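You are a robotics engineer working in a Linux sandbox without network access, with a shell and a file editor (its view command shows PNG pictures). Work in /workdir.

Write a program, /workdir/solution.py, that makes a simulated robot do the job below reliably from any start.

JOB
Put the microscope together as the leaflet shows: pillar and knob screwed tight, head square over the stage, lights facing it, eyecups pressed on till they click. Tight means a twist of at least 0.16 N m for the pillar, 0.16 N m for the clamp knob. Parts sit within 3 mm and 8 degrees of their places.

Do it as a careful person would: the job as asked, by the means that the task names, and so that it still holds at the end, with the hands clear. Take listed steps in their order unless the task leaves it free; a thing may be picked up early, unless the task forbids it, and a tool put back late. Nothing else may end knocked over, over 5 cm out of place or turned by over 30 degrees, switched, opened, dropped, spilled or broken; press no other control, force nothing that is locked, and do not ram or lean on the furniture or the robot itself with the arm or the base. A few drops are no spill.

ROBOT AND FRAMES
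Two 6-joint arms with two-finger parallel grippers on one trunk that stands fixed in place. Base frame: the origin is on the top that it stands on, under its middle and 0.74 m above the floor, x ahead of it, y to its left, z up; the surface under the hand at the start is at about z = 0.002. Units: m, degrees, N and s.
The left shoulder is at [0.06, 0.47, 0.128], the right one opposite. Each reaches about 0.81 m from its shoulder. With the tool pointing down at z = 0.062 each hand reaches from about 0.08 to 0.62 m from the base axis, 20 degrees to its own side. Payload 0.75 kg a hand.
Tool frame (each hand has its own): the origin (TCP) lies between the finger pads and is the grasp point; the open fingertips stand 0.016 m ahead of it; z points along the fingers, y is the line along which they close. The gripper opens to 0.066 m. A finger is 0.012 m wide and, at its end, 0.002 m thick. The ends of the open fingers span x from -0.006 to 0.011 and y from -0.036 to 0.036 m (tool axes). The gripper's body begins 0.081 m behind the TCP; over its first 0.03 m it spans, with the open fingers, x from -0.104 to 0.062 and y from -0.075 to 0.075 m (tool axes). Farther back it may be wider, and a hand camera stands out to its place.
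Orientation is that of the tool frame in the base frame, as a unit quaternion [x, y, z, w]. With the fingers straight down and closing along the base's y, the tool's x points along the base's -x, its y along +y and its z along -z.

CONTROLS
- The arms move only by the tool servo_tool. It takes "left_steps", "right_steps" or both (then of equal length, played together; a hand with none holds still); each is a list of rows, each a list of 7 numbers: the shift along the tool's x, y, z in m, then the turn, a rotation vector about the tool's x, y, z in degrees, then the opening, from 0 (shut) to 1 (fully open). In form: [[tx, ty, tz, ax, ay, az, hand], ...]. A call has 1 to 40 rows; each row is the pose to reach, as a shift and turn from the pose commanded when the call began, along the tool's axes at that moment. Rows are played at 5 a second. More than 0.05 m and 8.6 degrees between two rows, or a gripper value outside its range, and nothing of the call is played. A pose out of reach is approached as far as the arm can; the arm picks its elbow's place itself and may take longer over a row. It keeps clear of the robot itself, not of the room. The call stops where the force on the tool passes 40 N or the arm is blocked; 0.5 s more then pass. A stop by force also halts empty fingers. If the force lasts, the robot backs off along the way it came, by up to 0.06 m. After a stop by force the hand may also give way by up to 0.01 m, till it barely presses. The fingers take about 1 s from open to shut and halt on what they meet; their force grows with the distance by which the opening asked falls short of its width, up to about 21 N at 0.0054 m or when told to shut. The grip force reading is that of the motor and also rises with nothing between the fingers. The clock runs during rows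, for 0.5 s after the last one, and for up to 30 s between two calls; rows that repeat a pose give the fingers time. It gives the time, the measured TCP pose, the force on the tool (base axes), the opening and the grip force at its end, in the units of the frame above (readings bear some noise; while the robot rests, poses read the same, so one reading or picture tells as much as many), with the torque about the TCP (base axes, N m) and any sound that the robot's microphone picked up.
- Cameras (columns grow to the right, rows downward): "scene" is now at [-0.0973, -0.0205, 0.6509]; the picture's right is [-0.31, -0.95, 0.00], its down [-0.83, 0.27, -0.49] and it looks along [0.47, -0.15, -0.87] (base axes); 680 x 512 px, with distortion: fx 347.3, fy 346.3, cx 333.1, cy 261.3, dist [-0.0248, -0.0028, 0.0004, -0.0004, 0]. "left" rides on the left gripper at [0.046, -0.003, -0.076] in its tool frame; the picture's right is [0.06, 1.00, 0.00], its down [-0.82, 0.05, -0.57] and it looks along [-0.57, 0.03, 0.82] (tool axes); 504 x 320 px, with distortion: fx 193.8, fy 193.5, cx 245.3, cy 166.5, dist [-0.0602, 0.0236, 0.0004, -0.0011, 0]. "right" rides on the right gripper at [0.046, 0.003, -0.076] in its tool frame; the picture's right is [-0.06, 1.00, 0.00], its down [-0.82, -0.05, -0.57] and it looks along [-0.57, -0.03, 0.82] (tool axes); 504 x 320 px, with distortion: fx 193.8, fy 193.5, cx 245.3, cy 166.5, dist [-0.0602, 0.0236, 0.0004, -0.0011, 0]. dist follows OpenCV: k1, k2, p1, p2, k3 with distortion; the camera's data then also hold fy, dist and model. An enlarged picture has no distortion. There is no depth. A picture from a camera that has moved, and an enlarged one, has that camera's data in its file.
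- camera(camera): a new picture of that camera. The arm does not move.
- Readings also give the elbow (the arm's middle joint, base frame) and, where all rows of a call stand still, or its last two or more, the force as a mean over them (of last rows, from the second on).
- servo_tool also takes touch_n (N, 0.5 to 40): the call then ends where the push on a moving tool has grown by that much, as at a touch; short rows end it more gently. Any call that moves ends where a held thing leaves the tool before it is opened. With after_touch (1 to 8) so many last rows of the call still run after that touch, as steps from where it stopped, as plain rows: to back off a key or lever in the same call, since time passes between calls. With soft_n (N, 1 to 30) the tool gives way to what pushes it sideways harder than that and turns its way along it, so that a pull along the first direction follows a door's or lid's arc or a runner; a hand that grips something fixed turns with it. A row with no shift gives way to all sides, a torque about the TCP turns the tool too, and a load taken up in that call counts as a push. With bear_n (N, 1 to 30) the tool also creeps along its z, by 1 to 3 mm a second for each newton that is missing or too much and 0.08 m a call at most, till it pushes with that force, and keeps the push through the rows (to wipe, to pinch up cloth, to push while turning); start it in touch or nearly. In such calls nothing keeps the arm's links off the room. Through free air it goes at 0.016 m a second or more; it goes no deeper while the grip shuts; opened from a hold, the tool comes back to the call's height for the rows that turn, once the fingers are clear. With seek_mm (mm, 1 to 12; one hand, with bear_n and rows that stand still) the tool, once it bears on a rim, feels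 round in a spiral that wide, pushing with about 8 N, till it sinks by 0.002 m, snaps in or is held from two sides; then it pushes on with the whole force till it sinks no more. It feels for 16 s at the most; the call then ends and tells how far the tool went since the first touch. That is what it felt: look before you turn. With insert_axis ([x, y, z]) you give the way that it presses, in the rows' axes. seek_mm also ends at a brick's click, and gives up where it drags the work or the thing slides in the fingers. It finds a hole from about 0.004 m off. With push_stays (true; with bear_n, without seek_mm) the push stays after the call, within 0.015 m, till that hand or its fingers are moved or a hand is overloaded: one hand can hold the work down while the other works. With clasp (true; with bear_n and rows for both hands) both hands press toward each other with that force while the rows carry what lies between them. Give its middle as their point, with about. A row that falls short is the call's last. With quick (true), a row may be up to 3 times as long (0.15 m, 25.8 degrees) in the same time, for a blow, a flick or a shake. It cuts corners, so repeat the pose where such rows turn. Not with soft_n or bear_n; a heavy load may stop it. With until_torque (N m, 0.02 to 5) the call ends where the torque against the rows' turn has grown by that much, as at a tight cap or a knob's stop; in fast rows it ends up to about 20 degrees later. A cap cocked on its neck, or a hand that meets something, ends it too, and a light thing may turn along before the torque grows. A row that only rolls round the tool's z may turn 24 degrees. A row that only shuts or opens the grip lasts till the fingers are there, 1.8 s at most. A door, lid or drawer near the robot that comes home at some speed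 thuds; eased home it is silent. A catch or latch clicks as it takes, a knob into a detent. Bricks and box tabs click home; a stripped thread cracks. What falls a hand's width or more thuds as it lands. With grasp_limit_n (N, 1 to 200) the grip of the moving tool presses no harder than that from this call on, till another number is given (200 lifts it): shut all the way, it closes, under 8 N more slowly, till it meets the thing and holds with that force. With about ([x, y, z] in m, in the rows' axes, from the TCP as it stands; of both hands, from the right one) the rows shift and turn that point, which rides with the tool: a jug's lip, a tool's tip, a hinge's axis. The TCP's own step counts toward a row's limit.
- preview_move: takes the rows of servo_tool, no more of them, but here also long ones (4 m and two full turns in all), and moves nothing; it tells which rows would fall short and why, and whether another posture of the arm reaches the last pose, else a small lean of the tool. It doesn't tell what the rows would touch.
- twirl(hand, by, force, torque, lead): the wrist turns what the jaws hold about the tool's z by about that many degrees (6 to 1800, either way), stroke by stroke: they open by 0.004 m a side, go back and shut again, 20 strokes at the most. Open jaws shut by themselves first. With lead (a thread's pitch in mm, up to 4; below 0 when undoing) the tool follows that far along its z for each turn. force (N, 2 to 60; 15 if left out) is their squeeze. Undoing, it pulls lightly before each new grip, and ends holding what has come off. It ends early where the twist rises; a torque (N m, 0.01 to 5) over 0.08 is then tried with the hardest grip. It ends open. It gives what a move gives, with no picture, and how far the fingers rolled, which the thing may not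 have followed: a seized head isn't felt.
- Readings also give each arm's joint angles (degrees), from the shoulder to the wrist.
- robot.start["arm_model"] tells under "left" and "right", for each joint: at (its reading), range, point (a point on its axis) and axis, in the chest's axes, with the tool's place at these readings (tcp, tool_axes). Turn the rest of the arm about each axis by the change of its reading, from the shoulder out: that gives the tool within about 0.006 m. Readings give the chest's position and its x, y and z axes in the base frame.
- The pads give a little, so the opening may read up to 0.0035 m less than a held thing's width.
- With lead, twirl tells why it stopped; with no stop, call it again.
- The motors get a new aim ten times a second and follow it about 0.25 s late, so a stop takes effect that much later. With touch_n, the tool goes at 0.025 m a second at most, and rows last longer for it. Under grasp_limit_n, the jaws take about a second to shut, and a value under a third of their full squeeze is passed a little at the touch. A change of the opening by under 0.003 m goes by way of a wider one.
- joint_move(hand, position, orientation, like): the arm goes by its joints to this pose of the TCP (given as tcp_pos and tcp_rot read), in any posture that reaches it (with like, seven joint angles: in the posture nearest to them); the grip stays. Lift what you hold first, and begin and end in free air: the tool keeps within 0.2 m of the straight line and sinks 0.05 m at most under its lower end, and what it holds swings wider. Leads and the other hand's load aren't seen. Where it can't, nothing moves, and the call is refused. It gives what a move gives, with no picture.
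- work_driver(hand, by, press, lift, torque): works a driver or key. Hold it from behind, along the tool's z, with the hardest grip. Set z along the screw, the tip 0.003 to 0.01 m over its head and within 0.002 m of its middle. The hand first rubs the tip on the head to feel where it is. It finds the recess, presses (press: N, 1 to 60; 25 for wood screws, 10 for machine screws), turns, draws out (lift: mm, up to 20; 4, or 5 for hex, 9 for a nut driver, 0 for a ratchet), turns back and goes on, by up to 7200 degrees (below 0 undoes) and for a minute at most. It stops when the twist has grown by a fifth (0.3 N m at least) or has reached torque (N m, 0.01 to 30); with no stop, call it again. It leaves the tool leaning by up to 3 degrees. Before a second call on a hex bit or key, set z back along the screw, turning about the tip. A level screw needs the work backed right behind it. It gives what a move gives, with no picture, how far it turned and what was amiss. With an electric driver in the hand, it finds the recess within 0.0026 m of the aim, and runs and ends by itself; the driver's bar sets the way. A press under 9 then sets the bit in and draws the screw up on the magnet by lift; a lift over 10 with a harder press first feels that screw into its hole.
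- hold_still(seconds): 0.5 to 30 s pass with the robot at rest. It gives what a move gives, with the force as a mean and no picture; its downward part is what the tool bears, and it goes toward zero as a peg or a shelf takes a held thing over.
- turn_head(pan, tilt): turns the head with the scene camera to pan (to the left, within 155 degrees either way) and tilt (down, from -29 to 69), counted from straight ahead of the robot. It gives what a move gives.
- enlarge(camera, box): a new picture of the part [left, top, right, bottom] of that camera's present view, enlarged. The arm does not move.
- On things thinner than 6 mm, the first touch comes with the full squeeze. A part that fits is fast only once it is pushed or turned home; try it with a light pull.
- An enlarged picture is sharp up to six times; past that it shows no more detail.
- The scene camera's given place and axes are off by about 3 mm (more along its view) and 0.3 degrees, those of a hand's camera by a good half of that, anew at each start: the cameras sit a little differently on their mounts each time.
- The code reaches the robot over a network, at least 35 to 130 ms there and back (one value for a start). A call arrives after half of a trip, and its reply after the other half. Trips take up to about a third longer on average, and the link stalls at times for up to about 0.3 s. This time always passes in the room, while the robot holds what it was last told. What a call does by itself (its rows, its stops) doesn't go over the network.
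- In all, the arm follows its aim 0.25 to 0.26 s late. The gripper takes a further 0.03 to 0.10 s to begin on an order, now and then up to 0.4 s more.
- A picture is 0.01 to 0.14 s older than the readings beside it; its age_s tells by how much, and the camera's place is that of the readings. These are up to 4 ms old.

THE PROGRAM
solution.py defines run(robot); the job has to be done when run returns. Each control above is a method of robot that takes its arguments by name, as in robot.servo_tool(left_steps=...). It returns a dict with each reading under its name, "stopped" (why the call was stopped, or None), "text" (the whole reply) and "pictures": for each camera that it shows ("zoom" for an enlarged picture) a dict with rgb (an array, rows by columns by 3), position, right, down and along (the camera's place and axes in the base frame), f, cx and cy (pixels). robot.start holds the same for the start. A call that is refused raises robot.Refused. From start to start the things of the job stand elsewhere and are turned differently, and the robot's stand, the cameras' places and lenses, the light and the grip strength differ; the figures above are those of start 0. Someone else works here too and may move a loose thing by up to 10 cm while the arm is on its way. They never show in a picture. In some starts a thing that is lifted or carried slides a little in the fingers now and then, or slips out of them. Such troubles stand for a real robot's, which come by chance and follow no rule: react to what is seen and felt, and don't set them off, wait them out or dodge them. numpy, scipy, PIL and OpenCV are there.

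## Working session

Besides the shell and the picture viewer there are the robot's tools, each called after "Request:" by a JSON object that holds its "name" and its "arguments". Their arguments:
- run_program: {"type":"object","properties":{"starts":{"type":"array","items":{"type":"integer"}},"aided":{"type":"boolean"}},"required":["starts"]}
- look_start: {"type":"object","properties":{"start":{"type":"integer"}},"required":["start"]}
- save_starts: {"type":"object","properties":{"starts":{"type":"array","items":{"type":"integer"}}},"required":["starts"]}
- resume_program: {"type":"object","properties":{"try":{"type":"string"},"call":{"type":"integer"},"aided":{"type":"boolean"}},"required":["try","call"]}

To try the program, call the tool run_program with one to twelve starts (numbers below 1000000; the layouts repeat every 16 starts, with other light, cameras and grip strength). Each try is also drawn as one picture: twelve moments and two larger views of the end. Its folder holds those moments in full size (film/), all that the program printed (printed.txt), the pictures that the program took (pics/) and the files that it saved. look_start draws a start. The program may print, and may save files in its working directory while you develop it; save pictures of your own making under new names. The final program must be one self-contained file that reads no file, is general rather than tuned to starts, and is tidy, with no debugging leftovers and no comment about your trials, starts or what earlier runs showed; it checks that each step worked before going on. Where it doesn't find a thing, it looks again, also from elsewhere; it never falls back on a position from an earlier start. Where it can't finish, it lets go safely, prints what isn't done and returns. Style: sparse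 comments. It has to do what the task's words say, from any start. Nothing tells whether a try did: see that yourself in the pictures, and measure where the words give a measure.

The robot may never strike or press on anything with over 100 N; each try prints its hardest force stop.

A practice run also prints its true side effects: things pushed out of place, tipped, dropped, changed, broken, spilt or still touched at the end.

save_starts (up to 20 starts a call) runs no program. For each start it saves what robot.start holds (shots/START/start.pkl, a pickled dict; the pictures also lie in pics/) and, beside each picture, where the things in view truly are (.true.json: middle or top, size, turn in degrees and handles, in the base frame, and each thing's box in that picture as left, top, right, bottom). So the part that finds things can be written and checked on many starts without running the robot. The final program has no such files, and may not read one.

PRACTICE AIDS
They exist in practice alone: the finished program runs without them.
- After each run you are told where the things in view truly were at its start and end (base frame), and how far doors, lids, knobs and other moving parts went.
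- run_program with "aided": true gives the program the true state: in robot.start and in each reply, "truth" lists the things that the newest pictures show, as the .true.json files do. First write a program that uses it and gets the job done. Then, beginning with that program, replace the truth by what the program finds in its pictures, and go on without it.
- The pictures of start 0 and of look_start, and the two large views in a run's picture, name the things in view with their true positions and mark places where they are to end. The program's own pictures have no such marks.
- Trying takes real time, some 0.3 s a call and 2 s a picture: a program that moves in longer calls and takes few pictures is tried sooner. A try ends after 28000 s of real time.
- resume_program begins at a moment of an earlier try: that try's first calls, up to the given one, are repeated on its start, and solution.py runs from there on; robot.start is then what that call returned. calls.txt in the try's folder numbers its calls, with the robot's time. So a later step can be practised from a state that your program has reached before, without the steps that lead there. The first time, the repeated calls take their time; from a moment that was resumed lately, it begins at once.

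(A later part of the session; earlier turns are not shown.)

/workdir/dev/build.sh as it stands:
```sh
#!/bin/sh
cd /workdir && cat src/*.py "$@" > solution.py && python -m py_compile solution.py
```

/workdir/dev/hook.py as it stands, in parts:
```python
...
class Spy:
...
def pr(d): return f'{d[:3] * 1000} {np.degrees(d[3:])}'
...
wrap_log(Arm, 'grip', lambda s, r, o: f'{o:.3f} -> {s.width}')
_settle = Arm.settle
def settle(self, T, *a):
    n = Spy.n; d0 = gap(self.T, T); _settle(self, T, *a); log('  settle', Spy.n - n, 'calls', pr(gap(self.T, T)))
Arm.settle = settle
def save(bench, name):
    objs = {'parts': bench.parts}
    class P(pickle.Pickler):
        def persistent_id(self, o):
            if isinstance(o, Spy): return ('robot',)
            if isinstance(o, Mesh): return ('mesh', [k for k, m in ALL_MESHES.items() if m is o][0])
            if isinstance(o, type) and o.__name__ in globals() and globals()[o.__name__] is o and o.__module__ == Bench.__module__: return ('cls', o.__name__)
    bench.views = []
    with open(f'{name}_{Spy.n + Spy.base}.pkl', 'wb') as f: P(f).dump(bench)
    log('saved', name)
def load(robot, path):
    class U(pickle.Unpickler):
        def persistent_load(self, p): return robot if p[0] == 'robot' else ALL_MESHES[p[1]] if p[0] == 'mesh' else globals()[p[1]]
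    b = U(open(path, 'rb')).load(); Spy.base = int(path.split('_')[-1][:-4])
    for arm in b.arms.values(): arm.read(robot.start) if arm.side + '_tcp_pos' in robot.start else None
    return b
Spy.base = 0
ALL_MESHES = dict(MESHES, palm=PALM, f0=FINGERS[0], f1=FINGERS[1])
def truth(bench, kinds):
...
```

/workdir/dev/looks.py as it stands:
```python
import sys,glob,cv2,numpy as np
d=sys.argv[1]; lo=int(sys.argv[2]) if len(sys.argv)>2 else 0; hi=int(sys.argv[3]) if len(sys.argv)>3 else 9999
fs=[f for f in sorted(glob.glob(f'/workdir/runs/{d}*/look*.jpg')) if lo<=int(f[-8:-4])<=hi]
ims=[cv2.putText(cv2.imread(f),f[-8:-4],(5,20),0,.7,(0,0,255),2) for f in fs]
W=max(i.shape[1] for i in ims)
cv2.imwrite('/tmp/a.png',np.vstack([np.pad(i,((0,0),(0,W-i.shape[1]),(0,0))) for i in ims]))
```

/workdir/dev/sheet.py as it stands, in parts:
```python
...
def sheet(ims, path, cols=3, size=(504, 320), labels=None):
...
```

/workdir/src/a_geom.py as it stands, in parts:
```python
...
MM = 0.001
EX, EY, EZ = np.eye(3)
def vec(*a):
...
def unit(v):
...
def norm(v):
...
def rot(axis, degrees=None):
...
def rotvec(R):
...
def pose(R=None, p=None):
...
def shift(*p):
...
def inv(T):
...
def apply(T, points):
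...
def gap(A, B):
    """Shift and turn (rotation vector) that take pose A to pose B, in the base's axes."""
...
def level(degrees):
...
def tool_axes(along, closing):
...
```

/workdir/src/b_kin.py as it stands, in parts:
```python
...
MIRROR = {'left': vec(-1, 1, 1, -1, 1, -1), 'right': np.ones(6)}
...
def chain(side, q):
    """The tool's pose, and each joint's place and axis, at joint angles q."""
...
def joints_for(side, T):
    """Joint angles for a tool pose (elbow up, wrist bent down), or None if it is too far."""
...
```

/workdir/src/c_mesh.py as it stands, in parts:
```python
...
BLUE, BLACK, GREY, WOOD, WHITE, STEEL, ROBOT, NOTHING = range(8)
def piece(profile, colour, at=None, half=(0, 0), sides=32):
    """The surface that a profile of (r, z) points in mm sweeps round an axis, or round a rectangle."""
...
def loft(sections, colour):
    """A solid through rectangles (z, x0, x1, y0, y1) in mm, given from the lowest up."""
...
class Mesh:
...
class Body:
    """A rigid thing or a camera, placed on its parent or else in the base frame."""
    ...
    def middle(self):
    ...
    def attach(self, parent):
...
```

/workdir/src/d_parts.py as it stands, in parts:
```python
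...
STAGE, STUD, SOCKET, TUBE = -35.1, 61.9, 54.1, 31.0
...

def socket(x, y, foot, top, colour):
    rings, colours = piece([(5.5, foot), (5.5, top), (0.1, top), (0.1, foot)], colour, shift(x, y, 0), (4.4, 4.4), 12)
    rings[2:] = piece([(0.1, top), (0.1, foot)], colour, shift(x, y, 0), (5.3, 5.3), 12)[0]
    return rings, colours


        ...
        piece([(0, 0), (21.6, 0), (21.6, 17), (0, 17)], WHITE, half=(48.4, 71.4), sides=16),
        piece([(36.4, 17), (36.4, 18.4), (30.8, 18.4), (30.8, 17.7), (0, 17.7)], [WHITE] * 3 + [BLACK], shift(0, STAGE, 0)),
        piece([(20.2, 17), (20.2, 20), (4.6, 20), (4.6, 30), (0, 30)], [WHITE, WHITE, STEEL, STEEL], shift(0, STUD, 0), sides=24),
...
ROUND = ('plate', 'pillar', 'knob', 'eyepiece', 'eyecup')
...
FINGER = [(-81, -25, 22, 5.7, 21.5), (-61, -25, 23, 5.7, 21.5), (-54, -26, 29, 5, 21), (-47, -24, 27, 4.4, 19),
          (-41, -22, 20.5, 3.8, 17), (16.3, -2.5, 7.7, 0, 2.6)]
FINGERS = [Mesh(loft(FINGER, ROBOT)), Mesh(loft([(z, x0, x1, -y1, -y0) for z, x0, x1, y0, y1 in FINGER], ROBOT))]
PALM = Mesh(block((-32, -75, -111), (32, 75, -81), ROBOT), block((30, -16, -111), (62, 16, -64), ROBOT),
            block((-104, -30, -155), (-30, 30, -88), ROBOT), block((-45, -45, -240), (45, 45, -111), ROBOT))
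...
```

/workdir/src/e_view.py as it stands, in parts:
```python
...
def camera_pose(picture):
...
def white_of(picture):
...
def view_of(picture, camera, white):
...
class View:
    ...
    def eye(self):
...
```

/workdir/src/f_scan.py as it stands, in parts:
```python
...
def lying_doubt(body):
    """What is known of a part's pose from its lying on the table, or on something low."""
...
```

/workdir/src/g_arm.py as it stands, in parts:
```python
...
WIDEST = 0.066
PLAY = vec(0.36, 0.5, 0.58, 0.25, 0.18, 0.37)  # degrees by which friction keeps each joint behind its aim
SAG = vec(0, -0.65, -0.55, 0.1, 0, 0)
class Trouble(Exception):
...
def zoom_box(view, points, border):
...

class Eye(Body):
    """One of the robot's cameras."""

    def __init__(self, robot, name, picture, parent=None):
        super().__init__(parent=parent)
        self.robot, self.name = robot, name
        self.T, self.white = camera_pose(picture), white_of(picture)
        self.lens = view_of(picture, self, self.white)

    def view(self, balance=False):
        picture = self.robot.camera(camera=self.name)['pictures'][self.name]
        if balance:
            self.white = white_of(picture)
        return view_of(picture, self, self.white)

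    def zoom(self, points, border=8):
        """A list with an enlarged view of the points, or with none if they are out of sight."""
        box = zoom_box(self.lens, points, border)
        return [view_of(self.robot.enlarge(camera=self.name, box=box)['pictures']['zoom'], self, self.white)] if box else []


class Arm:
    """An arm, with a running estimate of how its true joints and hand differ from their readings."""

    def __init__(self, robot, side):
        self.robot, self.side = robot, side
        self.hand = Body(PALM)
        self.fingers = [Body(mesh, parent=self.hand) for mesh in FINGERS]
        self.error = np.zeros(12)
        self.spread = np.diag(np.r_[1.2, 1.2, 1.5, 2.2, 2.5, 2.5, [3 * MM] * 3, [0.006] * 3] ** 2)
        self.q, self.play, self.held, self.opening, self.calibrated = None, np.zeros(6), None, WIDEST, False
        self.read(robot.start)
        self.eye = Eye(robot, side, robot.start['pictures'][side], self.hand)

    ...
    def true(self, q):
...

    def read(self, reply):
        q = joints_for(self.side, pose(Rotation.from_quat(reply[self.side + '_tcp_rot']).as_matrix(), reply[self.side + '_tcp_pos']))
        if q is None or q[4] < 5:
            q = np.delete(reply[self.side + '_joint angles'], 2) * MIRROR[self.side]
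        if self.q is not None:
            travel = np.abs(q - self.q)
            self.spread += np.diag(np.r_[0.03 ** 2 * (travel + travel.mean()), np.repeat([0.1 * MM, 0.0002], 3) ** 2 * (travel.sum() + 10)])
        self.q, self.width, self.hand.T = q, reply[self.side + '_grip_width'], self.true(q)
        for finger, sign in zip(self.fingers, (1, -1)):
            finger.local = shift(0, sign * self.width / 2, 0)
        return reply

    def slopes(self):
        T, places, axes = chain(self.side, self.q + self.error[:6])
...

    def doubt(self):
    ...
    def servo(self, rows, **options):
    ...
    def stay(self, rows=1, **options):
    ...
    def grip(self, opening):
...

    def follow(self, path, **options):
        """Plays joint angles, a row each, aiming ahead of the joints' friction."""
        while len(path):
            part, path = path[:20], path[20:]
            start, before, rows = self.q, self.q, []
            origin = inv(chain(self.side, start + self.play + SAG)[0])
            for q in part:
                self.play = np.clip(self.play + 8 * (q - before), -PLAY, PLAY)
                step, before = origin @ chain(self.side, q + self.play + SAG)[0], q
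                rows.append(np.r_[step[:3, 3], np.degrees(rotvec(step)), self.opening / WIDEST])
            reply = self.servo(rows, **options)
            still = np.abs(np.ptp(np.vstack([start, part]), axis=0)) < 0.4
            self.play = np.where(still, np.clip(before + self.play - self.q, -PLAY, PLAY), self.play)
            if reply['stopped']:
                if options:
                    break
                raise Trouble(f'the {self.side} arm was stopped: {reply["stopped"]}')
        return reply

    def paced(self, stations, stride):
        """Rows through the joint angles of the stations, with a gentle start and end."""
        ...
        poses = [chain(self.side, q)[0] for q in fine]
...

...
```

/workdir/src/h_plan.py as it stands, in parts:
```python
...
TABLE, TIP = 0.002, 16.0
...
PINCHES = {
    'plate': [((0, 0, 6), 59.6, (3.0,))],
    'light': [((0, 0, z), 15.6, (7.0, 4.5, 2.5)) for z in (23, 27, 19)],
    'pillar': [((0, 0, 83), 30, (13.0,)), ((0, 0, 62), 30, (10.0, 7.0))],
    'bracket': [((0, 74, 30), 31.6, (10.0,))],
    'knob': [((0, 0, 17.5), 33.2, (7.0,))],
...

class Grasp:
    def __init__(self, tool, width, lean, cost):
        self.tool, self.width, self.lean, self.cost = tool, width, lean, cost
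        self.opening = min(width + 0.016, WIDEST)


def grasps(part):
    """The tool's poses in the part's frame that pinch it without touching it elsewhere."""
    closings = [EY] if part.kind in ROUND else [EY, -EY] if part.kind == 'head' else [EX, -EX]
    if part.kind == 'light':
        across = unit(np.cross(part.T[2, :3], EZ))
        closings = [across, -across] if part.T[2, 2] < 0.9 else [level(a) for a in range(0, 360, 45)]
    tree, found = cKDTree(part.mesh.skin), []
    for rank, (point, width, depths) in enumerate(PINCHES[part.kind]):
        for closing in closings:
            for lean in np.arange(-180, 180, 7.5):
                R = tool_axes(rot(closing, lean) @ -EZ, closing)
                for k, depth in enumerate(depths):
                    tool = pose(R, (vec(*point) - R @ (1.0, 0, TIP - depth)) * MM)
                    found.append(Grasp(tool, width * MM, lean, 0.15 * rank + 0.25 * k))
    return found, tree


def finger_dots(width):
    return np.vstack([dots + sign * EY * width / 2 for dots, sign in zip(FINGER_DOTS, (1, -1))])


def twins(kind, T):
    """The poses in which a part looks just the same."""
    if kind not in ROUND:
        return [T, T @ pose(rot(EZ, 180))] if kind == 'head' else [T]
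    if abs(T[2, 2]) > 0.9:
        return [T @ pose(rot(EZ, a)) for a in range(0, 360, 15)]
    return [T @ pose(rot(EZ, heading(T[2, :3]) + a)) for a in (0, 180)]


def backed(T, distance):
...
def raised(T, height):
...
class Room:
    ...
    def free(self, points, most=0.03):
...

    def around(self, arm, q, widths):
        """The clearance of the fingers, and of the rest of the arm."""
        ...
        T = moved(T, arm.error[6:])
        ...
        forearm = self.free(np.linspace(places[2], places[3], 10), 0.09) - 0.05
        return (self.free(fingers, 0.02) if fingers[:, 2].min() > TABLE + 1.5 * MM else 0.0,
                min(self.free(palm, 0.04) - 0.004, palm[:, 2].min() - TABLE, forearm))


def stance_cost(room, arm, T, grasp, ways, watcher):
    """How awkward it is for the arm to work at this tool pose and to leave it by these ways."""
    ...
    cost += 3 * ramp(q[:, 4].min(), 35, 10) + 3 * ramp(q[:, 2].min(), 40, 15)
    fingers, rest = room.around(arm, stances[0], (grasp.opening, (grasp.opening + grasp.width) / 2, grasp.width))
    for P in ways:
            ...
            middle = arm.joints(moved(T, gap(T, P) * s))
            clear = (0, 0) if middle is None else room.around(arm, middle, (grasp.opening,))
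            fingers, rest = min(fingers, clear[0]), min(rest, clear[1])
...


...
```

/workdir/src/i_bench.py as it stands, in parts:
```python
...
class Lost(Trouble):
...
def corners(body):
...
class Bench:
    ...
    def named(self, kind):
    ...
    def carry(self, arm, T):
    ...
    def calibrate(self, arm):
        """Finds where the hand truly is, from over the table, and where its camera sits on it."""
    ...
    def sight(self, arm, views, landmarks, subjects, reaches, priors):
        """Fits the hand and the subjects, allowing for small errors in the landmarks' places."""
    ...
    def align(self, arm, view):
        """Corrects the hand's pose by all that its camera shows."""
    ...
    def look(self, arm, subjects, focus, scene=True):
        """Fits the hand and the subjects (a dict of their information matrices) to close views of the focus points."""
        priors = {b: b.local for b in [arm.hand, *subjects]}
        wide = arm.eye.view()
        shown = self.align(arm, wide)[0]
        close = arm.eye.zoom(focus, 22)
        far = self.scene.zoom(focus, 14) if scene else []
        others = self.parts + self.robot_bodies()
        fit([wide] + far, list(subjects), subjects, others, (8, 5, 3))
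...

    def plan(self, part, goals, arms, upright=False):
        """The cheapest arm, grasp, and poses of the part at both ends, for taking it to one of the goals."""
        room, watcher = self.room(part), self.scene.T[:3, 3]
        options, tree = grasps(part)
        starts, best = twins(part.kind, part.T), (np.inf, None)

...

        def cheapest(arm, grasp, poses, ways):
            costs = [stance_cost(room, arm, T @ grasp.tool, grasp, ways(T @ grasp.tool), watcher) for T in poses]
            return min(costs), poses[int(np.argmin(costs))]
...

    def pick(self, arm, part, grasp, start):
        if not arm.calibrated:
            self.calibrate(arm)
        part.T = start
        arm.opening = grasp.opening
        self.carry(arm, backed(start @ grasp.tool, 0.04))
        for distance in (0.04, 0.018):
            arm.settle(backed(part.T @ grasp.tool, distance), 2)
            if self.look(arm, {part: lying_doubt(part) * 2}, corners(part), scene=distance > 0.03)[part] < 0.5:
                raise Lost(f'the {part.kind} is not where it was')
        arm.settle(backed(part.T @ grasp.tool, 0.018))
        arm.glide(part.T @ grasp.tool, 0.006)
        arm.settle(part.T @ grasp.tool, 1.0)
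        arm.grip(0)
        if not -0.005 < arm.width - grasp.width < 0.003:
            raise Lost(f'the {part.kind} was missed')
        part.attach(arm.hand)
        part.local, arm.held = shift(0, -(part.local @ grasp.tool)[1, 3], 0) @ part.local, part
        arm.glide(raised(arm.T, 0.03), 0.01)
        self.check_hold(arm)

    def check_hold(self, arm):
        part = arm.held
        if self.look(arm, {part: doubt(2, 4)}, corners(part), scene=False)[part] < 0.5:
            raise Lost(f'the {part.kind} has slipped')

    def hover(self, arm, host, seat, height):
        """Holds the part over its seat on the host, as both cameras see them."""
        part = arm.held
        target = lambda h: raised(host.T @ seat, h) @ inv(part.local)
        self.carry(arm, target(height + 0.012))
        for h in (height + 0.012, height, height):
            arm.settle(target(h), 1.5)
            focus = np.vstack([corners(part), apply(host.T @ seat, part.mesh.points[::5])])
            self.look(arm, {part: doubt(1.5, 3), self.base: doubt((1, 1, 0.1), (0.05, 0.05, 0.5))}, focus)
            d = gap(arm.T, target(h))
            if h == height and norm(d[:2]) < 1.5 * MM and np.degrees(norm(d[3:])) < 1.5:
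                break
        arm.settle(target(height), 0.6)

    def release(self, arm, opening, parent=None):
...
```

```bash
cd /workdir/runs/009_start9 && cat log.txt; python /workdir/dev/looks.py 009
```

```text
[0] [499.3 -20.2  13.8] [-11.3 -99.3   1.8]
[0] plan light cost inf  cpu 0.6
[0] plan light cost inf  cpu 0.3
[0] [216.5   3.7  15.8] [-15.  -98.6   6.8]
[0] plan light cost 5.48 right lean -60.0 q [ 67.3  53.8  46.5  15.5 100.3  37.2] -> [  26.    30.   103.3   38.2   95.8 -147.7] cpu 1.3
[0] plan light cost 5.23 right lean -60.0 q [ 67.3  53.8  46.5  15.5 100.3  37.2] -> [ 82.3  28.4 105.9 -60.7  75.9 135.8] cpu 1.1
[0] plan light cost 5.23 right lean -60.0 q [ 67.3  53.8  46.5  15.5 100.3  37.2] -> [ 82.3  28.4 105.9 -60.7  75.9 135.8] cpu 1.7
[5]   settle 4 calls [-1.1  0.2  1.3] [-0.2  0.1  0.3]
[8] look r hand [-0.5 -0.4  1.6] [0.2 0.4 0.6] | light q=0.92 [ 2.9  0.3 -6.5] [ 1.4 -0.1  0.2] cpu 0.5
[10]   settle 2 calls [0.5 0.2 0.1] [-0.1  0.   0. ]
[12] look r hand [0.6 0.1 0.3] [ 0.1  0.5 -0.1] | light q=0.88 [ 0.8  0.2 -1.8] [-3.8 -4.4  0.1] cpu 0.3
[14]   settle 2 calls [-0.2  0.4  0.3] [-0.3 -0.3 -0.2]
[19]   settle 4 calls [-3.3 -1.2 -4.3] [-0.8  0.4  0.4]
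[20] grip 0.000 -> 0.0145 cpu 0.0
[23] look r hand [-0.   0.3 -0.4] [ 0.1  0.  -0. ] | light q=0.85 [ 0.9 -0.2  0.5] [-5.  -1.2 -3. ] cpu 0.3
[28]   settle 4 calls [-0.1 -0.5 -1.6] [-0.3 -0.2 -0. ]
[31] look r hand [-1.5  2.  -3. ] [ 0.4 -1.   0. ] | light q=0.94 [ 1.2  0.1 -1.9] [0.9 2.2 0.7] | base q=0.80 [ 0.5 -0.2  0.1] [0.  0.  0.1] cpu 1.0
[34]   settle 3 calls [0.3 0.8 1. ] [0.5 0.  0. ]
[37] look r hand [ 0.2  0.1 -0. ] [ 0.   0.  -0.1] | light q=0.92 [ 0.   0.  -0.3] [-0.9  0.2 -0.4] | base q=0.76 [0.2 0.1 0.1] [0. 0. 0.] cpu 0.9
[41]   settle 4 calls [ 1.  -0.9  0.9] [ 0.2 -0.2 -0.2]
[41] saved hover
[43]    servo_tool {'bear_n': 5, 'insert_axis': [0.8802339759015674, -0.0012061873233433942, 0.4745383996903297]} t 120.7 F [-1.47, -0.95, 6.39] Tq [-0.05, 0.04, -0.03] w 0.0145 | 
[43]    press -> left [ -3.5   0.  -11.6] [-0.1  0.9 -0.3]
[46] look r hand [ 0.  -0.4 -0.1] [-0.1  0.   0.1] | light q=0.89 [ 0.1  0.1 -0.1] [0.8 0.4 0.5] cpu 0.9
[46] result [ 3.4 -0.3 11.4] [ 0.3 -0.4 -0.6]
[47]    servo_tool {'bear_n': 12, 'insert_axis': [0.8860702498143861, -0.006236252195420288, 0.4635090307129158], 'seek_mm': 3} t 138.7 F [-0.95, -0.57, 9.6] Tq [-0.04, 0.05, 0.05] w 0.0145 | the right tool went since the first touch: [0.0012, 0.0031, -0.0003]
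[47]    press -> left [ -5.1  -2.6 -11.3] [-0.   1.1  0.6]
[48] grip 0.032 -> 0.0315 cpu 0.0
[52] look r hand [-0.2  0.4 -0.3] [-0.1 -0.1  0. ] | light q=0.52 [ 0.7 -0.5 -5.9] [ 2.9  6.8 -0.1] cpu 0.9
[52] result [4.5 2.  5.3] [ 6.2 -5.1 -0.8]
[53]    truth microscope base [0.31, -0.181, 0.019] yaw -100.0 tilt 0 [0.002, 0.035]
[53]    truth gooseneck light [0.266, -0.124, 0.064] yaw -95.0 tilt 30 [0.029, 0.1]
[53]    truth gooseneck light [0.5, -0.018, 0.01] yaw -14.0 tilt 90 [0.001, 0.018]
[53] saved light
```

View /tmp/a.png

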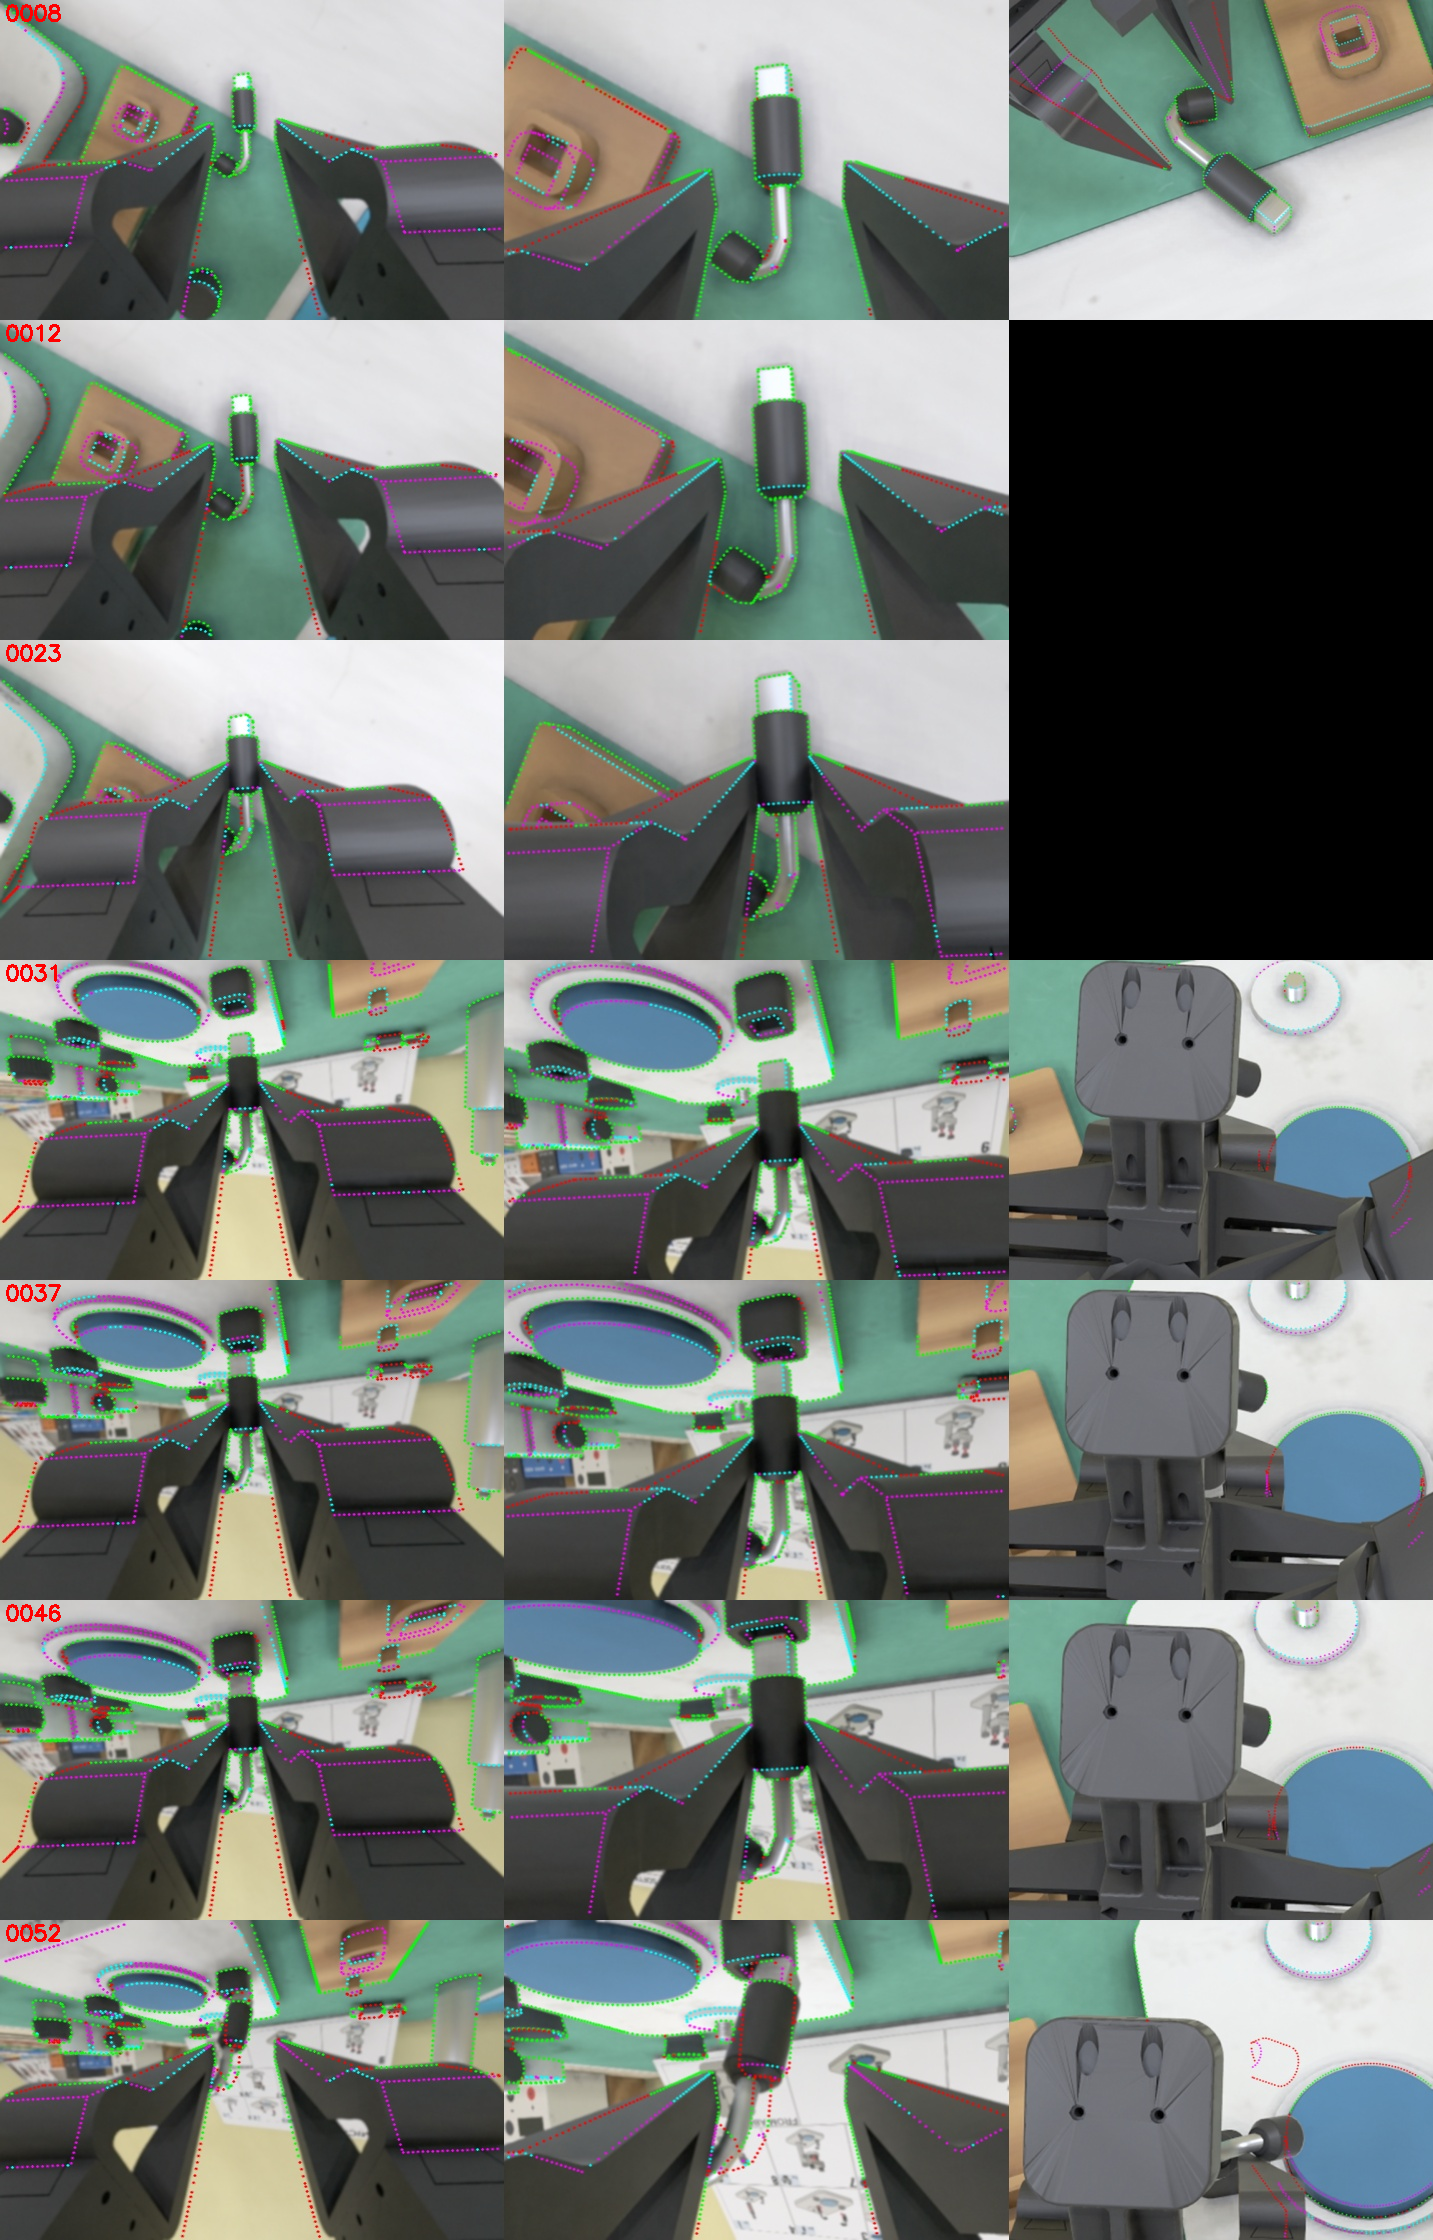

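```bash
cd /workdir && cat > /tmp/e.py <<'E'
exec(open('/workdir/dev/lib.py').read())
from scipy.optimize import least_squares
def fused(r,side='right'):
    M=pose(Rotation.from_quat(r[side+'_tcp_rot']).as_matrix(),r[side+'_tcp_pos'])
    q=np.delete(r[side+'_joint angles'],2)*MIRROR[side]
    T,pl,ax=chain(side,q); J=np.radians(np.vstack([np.cross(ax,T[:3,3]-pl).T,ax.T]))
    W=np.r_[[1/0.00005]*3,[1/np.radians(.04)]*3]
    d=np.linalg.lstsq(np.vstack([J*W[:,None],np.eye(6)/.05]),np.r_[gap(T,M)*W,np.zeros(6)],rcond=None)[0]
    return q+d, joints_for(side,M)-q
for s in (0,9):
    log=pickle.load(open(f'/workdir/runs/007_start{s}/data.pkl','rb'))
    Q=np.array([fused(r)[0] for k,T,r in log]); E=np.array([fused(r)[1] for k,T,r in log]); C=np.array([joints_for('right',T) for k,T,r in log]); K=[k for k,T,r in log]
    print('IK-joint reading mean',E.mean(0),'sd',E.std(0))
    L=C-Q; I=[i for i in range(1,len(K)) if K[i]!='jm']
    for j in range(6):
        def res(p):
            out=[]
            for i in I:
                c=p[0]+p[3]*(i>52); x=L[i-1,j]-c+C[i,j]-C[i-1,j]
                x=np.clip(x,-p[1],p[1]) if abs(x)>p[1] else x*p[2]
                if K[i]=='hold': x=(L[i-1,j]-c)*p[4]
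                out.append(L[i,j]-c-x)
            return np.array(out)
        f=least_squares(res,[SAG[j],PLAY[j],.9,0,.9]); small=np.abs(np.diff(C[:,j]))[np.array(I)-1]<1
        print(s,j,'c,w,keep,dc,holdkeep',f.x,'rms small',f.fun[small].std().round(3),'big',f.fun[~small].std().round(3))
E
python /tmp/e.py; ls runs/009_start9/pics | head -30; python - <<'E'
import sys; sys.path.insert(0,'/workdir/dev')
from sheet import sheet
import cv2,glob
fs=sorted(glob.glob('/workdir/runs/009_start9/pics/*zoom*.png'))
g=sorted(glob.glob('/workdir/runs/008_start9/pics/*zoom*.png'))
import numpy as np
G=lambda f:((cv2.imread(f)[...,::-1]/255.)**.55*255).astype(np.uint8)
sheet([G(fs[4])[:200,130:400],G(fs[8])[:200,130:400],G(g[-4])[:160,:220],G(g[-2])[:200,:270]],'/tmp/a.png',2,(760,560))
E
```

```text
IK-joint reading mean [-0.02 -0.1   0.07  0.02  0.02  0.03] sd [0.05 0.05 0.05 0.06 0.06 0.07]
0 0 c,w,keep,dc,holdkeep [ 0.04  0.32  1.01 -0.05  0.88] rms small 0.073 big 0.083
0 1 c,w,keep,dc,holdkeep [-0.63  0.47  0.99 -0.04  0.92] rms small 0.067 big 0.146
0 2 c,w,keep,dc,holdkeep [-0.54  0.58  0.85 -0.03  0.85] rms small 0.061 big 0.123
0 3 c,w,keep,dc,holdkeep [0.09 0.22 0.84 0.29 0.76] rms small 0.096 big 0.131
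0 4 c,w,keep,dc,holdkeep [-0.01  0.15  0.57  0.03  0.69] rms small 0.117 big 0.147
0 5 c,w,keep,dc,holdkeep [ 0.04  0.37  0.74 -0.08  0.89] rms small 0.124 big 0.186
IK-joint reading mean [-0.02 -0.1   0.08  0.02  0.01  0.02] sd [0.05 0.04 0.05 0.07 0.06 0.07]
9 0 c,w,keep,dc,holdkeep [ 0.04  0.35  0.82 -0.03  0.92] rms small 0.08 big 0.112
9 1 c,w,keep,dc,holdkeep [-0.68  0.51  0.95 -0.04  0.9 ] rms small 0.064 big 0.13
9 2 c,w,keep,dc,holdkeep [-0.5   0.54  0.89 -0.02  0.83] rms small 0.081 big 0.147
9 3 c,w,keep,dc,holdkeep [0.08 0.21 0.75 0.29 0.81] rms small 0.102 big 0.14
9 4 c,w,keep,dc,holdkeep [-0.06  0.1   0.15  0.06  0.53] rms small 0.122 big 0.157
9 5 c,w,keep,dc,holdkeep [-0.01  0.38  0.53 -0.03  0.85] rms small 0.15 big 0.168
072_scene.json
072_scene.png
079_right.json
079_right.png
080_zoom.json
080_zoom.png
081_zoom.json
081_zoom.png
085_right.json
085_right.png
086_zoom.json
086_zoom.png
098_right.json
098_right.png
099_zoom.json
099_zoom.png
106_right.json
106_right.png
107_zoom.json
107_zoom.png
108_zoom.json
108_zoom.png
113_right.json
113_right.png
114_zoom.json
114_zoom.png
115_zoom.json
115_zoom.png
123_right.json
123_right.png
```

View /tmp/a.png

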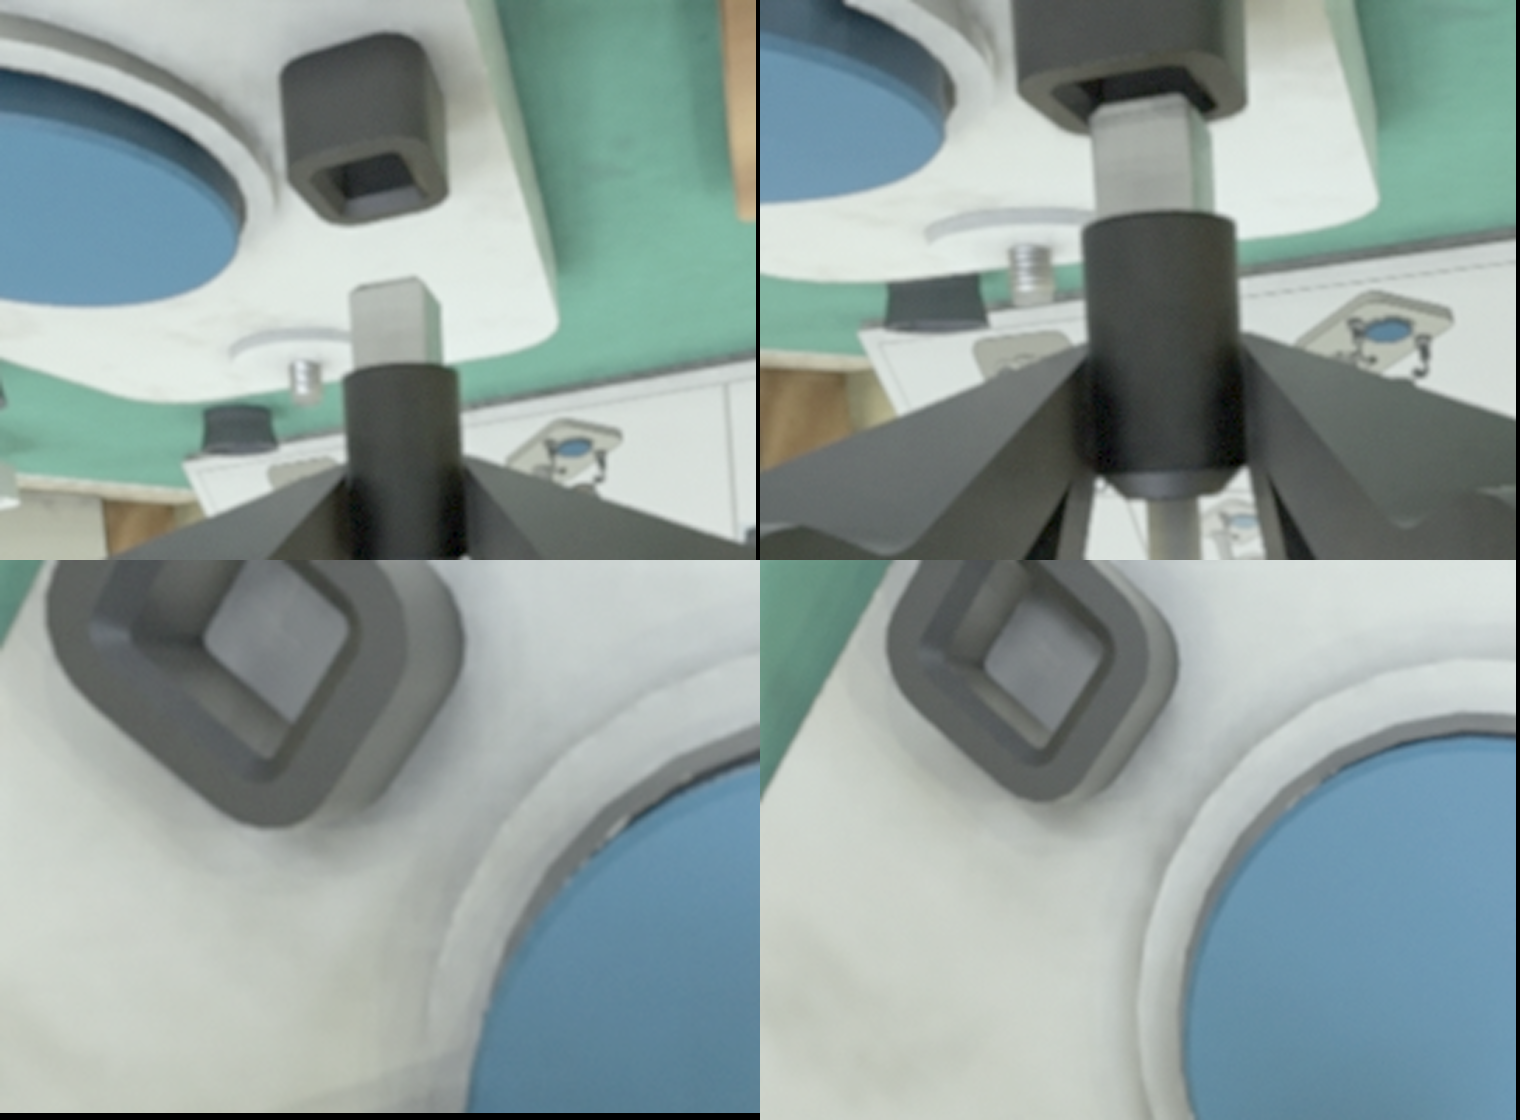

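```bash
cd /workdir && python - <<'E'
def sub(path, *pairs):
    s=open(path).read()
    for a,b in zip(pairs[::2],pairs[1::2]):
        assert a in s,(path,a)
        s=s.replace(a,b)
    open(path,'w').write(s)
open('/workdir/dev/sub.py','w').write('''def sub(path, *pairs):
    path='/workdir/'+path
    s=open(path).read()
    for a,b in zip(pairs[::2],pairs[1::2]):
        if isinstance(a,tuple): a=s[s.index(a[0]):s.index(a[1],s.index(a[0]))] if a[1] else s[s.index(a[0]):]
        assert a in s,(path,a)
        s=s.replace(a,b)
    open(path,'w').write(s)
''')
E
cat > /tmp/p.py <<'E'
import sys; sys.path.insert(0,'/workdir/dev')
from sub import sub
sub('src/d_parts.py', ('def socket(','\n\nMESHES'), '''def socket(x, y, foot, top, colour):
    walls = [piece([(r, z)], colour, shift(x, y, 0), (half - r,) * 2, 12)[0]
             for r, half, z in ((5.5, 9.9, foot), (5.5, 9.9, top), (0.8, 6.7, top), (0.1, 5.2, top - 1.5), (0.1, 5.2, foot))]
    return np.concatenate(walls), [colour] * 4
''',
"piece([(36.4, 17), (36.4, 18.4), (30.8, 18.4), (30.8, 17.7), (0, 17.7)], [WHITE] * 3 + [BLACK], shift(0, STAGE, 0))",
"piece([(36, 17), (36, 21), (32, 21), (30.5, 19.5), (30.5, 18.5), (0, 18.5)], [WHITE] * 4 + [BLACK], shift(0, STAGE, 0))",
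"PALM = Mesh(", "TIPS = [Mesh(loft(FINGER[-2:], ROBOT)), Mesh(loft([(z, x0, x1, -y1, -y0) for z, x0, x1, y0, y1 in FINGER[-2:]], ROBOT))]\nPALM = Mesh(")
sub('src/g_arm.py', ('class Eye(Body)','class Arm:'), '''class Eye(Body):
    """One of the robot's cameras, on the head or on an arm."""

    def __init__(self, robot, name, picture, arm=None):
        super().__init__(parent=arm and arm.hand)
        self.robot, self.name, self.arm = robot, name, arm
        self.T, self.white = camera_pose(picture), white_of(picture)
        self.lens, self.mount = view_of(picture, self, self.white), self.local

    def view(self, balance=False):
        picture = self.robot.camera(camera=self.name)['pictures'][self.name]
        if balance:
            self.white = white_of(picture)
        if self.arm:
            self.arm.note(camera_pose(picture) @ inv(self.mount))
        return view_of(picture, self, self.white)

    def zoom(self, points, border=8):
        """A list with an enlarged view of the points, or with none if they are out of sight."""
        box = zoom_box(self.lens, points, border)
        return [view_of(self.robot.enlarge(camera=self.name, box=box)['pictures']['zoom'], self, self.white)] if box else []


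''', "robot.start['pictures'][side], self.hand)", "robot.start['pictures'][side], self)",
('    def read(self','    def slopes'), '''    def note(self, T):
        q = joints_for(self.side, T)
        if q is None:
            raise Trouble(f'the {self.side} arm is stretched out')
        if self.q is not None:
            travel = np.abs(q - self.q)
            self.spread += np.diag(np.r_[0.03 ** 2 * (travel + travel.mean()), np.repeat([0.1 * MM, 0.0002], 3) ** 2 * (travel.sum() + 10)])
            self.play = np.clip(self.play + self.q - q, -PLAY, PLAY)
        self.q, self.hand.T = q, self.true(q)

    def read(self, reply):
        self.note(pose(Rotation.from_quat(reply[self.side + '_tcp_rot']).as_matrix(), reply[self.side + '_tcp_pos']))
        self.width = reply[self.side + '_grip_width']
        for finger, sign in zip(self.fingers, (1, -1)):
            finger.local = shift(0, sign * self.width / 2, 0)
        return reply

''',
('    def follow(self','    def paced'), '''    def follow(self, path, **options):
        """Plays joint angles, a row each, aiming ahead of the joints' friction."""
        while len(path):
            part, path = path[:20], path[20:]
            start, before, play, rows = self.q, self.q, self.play, []
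            origin = inv(chain(self.side, start + play + SAG)[0])
            for q in part:
                play = np.clip(play + 8 * (q - before), -PLAY, PLAY)
                step, before = origin @ chain(self.side, q + play + SAG)[0], q
                rows.append(np.r_[step[:3, 3], np.degrees(rotvec(step)), self.opening / WIDEST])
            reply = self.servo(rows, **options)
            driven = (np.abs(self.q - start) > 0.25) & (np.abs(play) == PLAY)
            self.play = np.where(driven, play, np.clip(before + play - self.q, -PLAY, PLAY))
            if reply['stopped']:
                if options:
                    break
                raise Trouble(f'the {self.side} arm was stopped: {reply["stopped"]}')
        return reply

''',
('    def settle(self',None), '''    def settle(self, T, mm=0.8, point=np.zeros(3)):
        """Brings a point that rides on the hand to its place."""
        for _ in range(5):
            miss = apply(T, point) - apply(self.T, point)
            if norm(miss * (1, 1, 0.6)) < mm * MM and np.degrees(norm(gap(self.T, T)[3:])) < max(mm, 0.8):
                break
            self.glide(T)
''')
sub('src/h_plan.py', ('class Grasp:','def finger_dots'), '''class Grasp:
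    def __init__(self, point, width, closing, lean, depth, cost):
        self.point, self.closing, self.lean, self.depth, self.cost = vec(*point), closing, lean, depth, cost
        self.width, self.opening = width * MM, min(width * MM + 0.016, WIDEST)
        self.tool = self.frame(closing)

    def frame(self, closing):
        R = tool_axes(rot(closing, self.lean) @ -EZ, closing)
        return pose(R, (self.point - R @ (1.0, 0, TIP - self.depth)) * MM)

    def tool_at(self, part):
        """The tool's pose for the part as it now lies, with the fingertips clear of what it lies on."""
        closing = self.closing
        if part.kind in ROUND + ('light',) and abs(part.T[2, 2]) < 0.9:
            across = unit(np.cross(part.T[2, :3], EZ))
            closing = across * np.sign(across @ closing)
        T = part.T @ self.frame(closing)
        short = lowest(part) + 1.5 * MM - apply(T, finger_dots(self.opening))[:, 2].min()
        return backed(T, max(short, 0) / -T[2, 2])


def lowest(body):
    return apply(body.T, body.mesh.points)[:, 2].min()


def grasps(part):
    closings = [EY] if part.kind in ROUND else [EY, -EY] if part.kind == 'head' else [EX, -EX]
    if part.kind == 'light':
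        across = unit(np.cross(part.T[2, :3], EZ))
        closings = [across, -across] if part.T[2, 2] < 0.9 else [level(a) for a in range(0, 360, 45)]
    return [Grasp(point, width, closing, lean, depth, 0.15 * rank + 0.25 * k)
            for rank, (point, width, depths) in enumerate(PINCHES[part.kind]) for k, depth in enumerate(depths)
            for closing in closings for lean in np.arange(-180, 180, 7.5)]


''',
"(self.free(fingers, 0.02) if fingers[:, 2].min() > TABLE + 1.5 * MM else 0.0,","(self.free(fingers, 0.02) if fingers[:, 2].min() > floor + 1.4 * MM else 0.0,",
"def around(self, arm, q, widths):","def around(self, arm, q, widths, floor=TABLE):",
"def stance_cost(room, arm, T, grasp, ways, watcher):","def stance_cost(room, arm, T, grasp, ways, floor, watcher):",
"(grasp.opening + grasp.width) / 2, grasp.width))","(grasp.opening + grasp.width) / 2, grasp.width), floor)",
"room.around(arm, middle, (grasp.opening,))","room.around(arm, middle, (grasp.opening,), floor)")
sub('src/i_bench.py', "        options, tree = grasps(part)\n","        options, tree = grasps(part), cKDTree(part.mesh.skin)\n",
"            costs = [stance_cost(room, arm, T @ grasp.tool, grasp, ways(T @ grasp.tool), watcher) for T in poses]",
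"            costs = [stance_cost(room, arm, T @ grasp.tool, grasp, ways(T @ grasp.tool), lowest(Body(part.mesh, T)), watcher) for T in poses]",
'''        shown = self.align(arm, wide)[0]
        close = arm.eye.zoom(focus, 22)
        far = self.scene.zoom(focus, 14) if scene else []
''','''        close = arm.eye.zoom(focus, 25)
        far = self.scene.zoom(focus, 14) if scene else []
        priors = {b: b.local for b in [arm.hand, *subjects]}
        shown = self.align(arm, wide)[0]
''', "        priors = {b: b.local for b in [arm.hand, *subjects]}\n        wide =","        wide =",
('    def pick(self',None), '''    def pick(self, arm, part, grasp, start):
        if not arm.calibrated:
            self.calibrate(arm)
        part.T = start
        arm.opening = grasp.opening
        self.carry(arm, backed(grasp.tool_at(part), 0.04))
        for distance in (0.04, 0.018):
            arm.settle(backed(grasp.tool_at(part), distance), 2)
            if self.look(arm, {part: lying_doubt(part) * 2}, corners(part), scene=distance > 0.03)[part] < 0.5:
                raise Lost(f'the {part.kind} is not where it was')
        T = grasp.tool_at(part)
        arm.settle(backed(T, 0.018), 2)
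        arm.glide(backed(T, 0.004), 0.006)
        arm.settle(T, 0.9)
        arm.grip(0)
        if not -0.005 < arm.width - grasp.width < 0.003:
            raise Lost(f'the {part.kind} was missed')
        part.attach(arm.hand)
        part.local, arm.held = shift(0, -apply(part.local, grasp.point * MM)[1], 0) @ part.local, part
        arm.glide(raised(arm.T, 0.03), 0.01)
        self.check_hold(arm)

    def check_hold(self, arm):
        part = arm.held
        if self.look(arm, {part: doubt(2, 4)}, corners(part), scene=False)[part] < 0.5:
            raise Lost(f'the {part.kind} has slipped')

    def hover(self, arm, host, seat, height):
        """Holds the part over its seat on the host, as both cameras see them."""
        part = arm.held
        target = lambda h: raised(host.T @ seat, h) @ inv(part.local)
        self.carry(arm, target(height + 0.012))
        for h in (height + 0.012, height, height):
            arm.settle(target(h), 1.5)
            focus = np.vstack([corners(part), apply(host.T @ seat, part.mesh.points[::5])])
            self.look(arm, {part: doubt(1.5, 3), self.base: doubt((1, 1, 0.1), (0.05, 0.05, 0.5))}, focus)
            d = gap(arm.T, target(h))
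            if h == height and norm(d[:2]) < 2.5 * MM and np.degrees(norm(d[3:])) < 2:
                break

    def lower(self, arm, host, seat, entry):
        """Lets the part down past the rim that it would meet at the entry height."""
        part = arm.held
        target = lambda h: raised(host.T @ seat, h) @ inv(part.local)
        arm.settle(target(entry + 0.003), 0.7, part.local[:3, 3])
        arm.glide(target(entry), 0.003)
        arm.glide(target(entry - 0.005), 0.003)
        return part.T[2, 3] - (host.T @ seat)[2, 3]

    def release(self, arm, opening, parent=None):
        part, arm.held = arm.held, None
        part.attach(parent)
        arm.grip(opening)
        arm.glide(backed(arm.T, 0.04), 0.012)
''')
sub('dev/hook.py', ("_settle = Arm.settle","def save("), '''_glide = Arm.glide
def glide(self, T, *a, **k):
    d0 = gap(self.T, T); r = _glide(self, T, *a, **k); log('     glide', pr(d0), '->', pr(gap(self.T, T)), 'F', r[self.side + '_force']); return r
Arm.glide = glide
''', "for arm in b.arms.values(): arm.read(robot.start) if arm.side + '_tcp_pos' in robot.start else None",
"r = robot.hold_still(seconds=0.5)\n    for arm in b.arms.values(): arm.read(r)",
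"f1=FINGERS[1])","f1=FINGERS[1], t0=TIPS[0], t1=TIPS[1])")
E
python /tmp/p.py
cat > dev/x.py <<'E'
def press(arm, part, goal, force, seek=None, rows=6):
    axis = arm.T[:3, :3].T @ -EZ
    opt = {'seek_mm': seek} if seek else {}
    r = arm.stay(rows, bear_n=force, insert_axis=[round(float(v), 3) for v in axis], **opt)
    log('   press -> left', pr(gap(part.T, goal)))
    return r
def run(robot):
    robot = Spy(robot); b = load(robot, '/workdir/runs/008_start9/plate_62.pkl')
    for a in b.arms.values():
        a.eye.arm = a; a.eye.mount = inv(pose(Rotation.from_quat(START[a.side + '_tcp_rot']).as_matrix(), START[a.side + '_tcp_pos'])) @ camera_pose(START['pictures'][a.side])
    b.scene.arm = None
    arm = b.arms['right']
    seats = [pose(rot(EZ, 90 + 90 * s), vec(s * SOCKET, STAGE, 18.4) * MM) for s in (1, -1)]
    part = min(b.named('light'), key=lambda p: p.middle[0])
    cost, (arm, grasp, start, goal) = b.plan(part, [b.base.T @ s for s in seats], [arm])
    seat = inv(b.base.T) @ goal
    b.pick(arm, part, grasp, start)
    b.hover(arm, b.base, seat, 0.016); save(b, 'hover')
    log('lower', b.lower(arm, b.base, seat, 0.010))
    arm.glide(raised(b.base.T @ seat, -0.002) @ inv(part.local), 0.004)
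    press(arm, part, b.base.T @ seat, 8)
    b.look(arm, {part: doubt(2, 3)}, corners(part)); log('result', pr(gap(b.base.T @ seat, part.T)))
    press(arm, part, b.base.T @ seat, 15)
    b.release(arm, grasp.opening, b.base)
    b.look(arm, {part: doubt(2, 2)}, corners(part)); log('result', pr(gap(b.base.T @ seat, part.T)))
    truth(b, ('base', 'light')); save(b, 'light')
START = pickle.load(open('/workdir/shots/9/start.pkl', 'rb'))
E
dev/build.sh dev/hook.py dev/x.py
```

```text
(no output)
```

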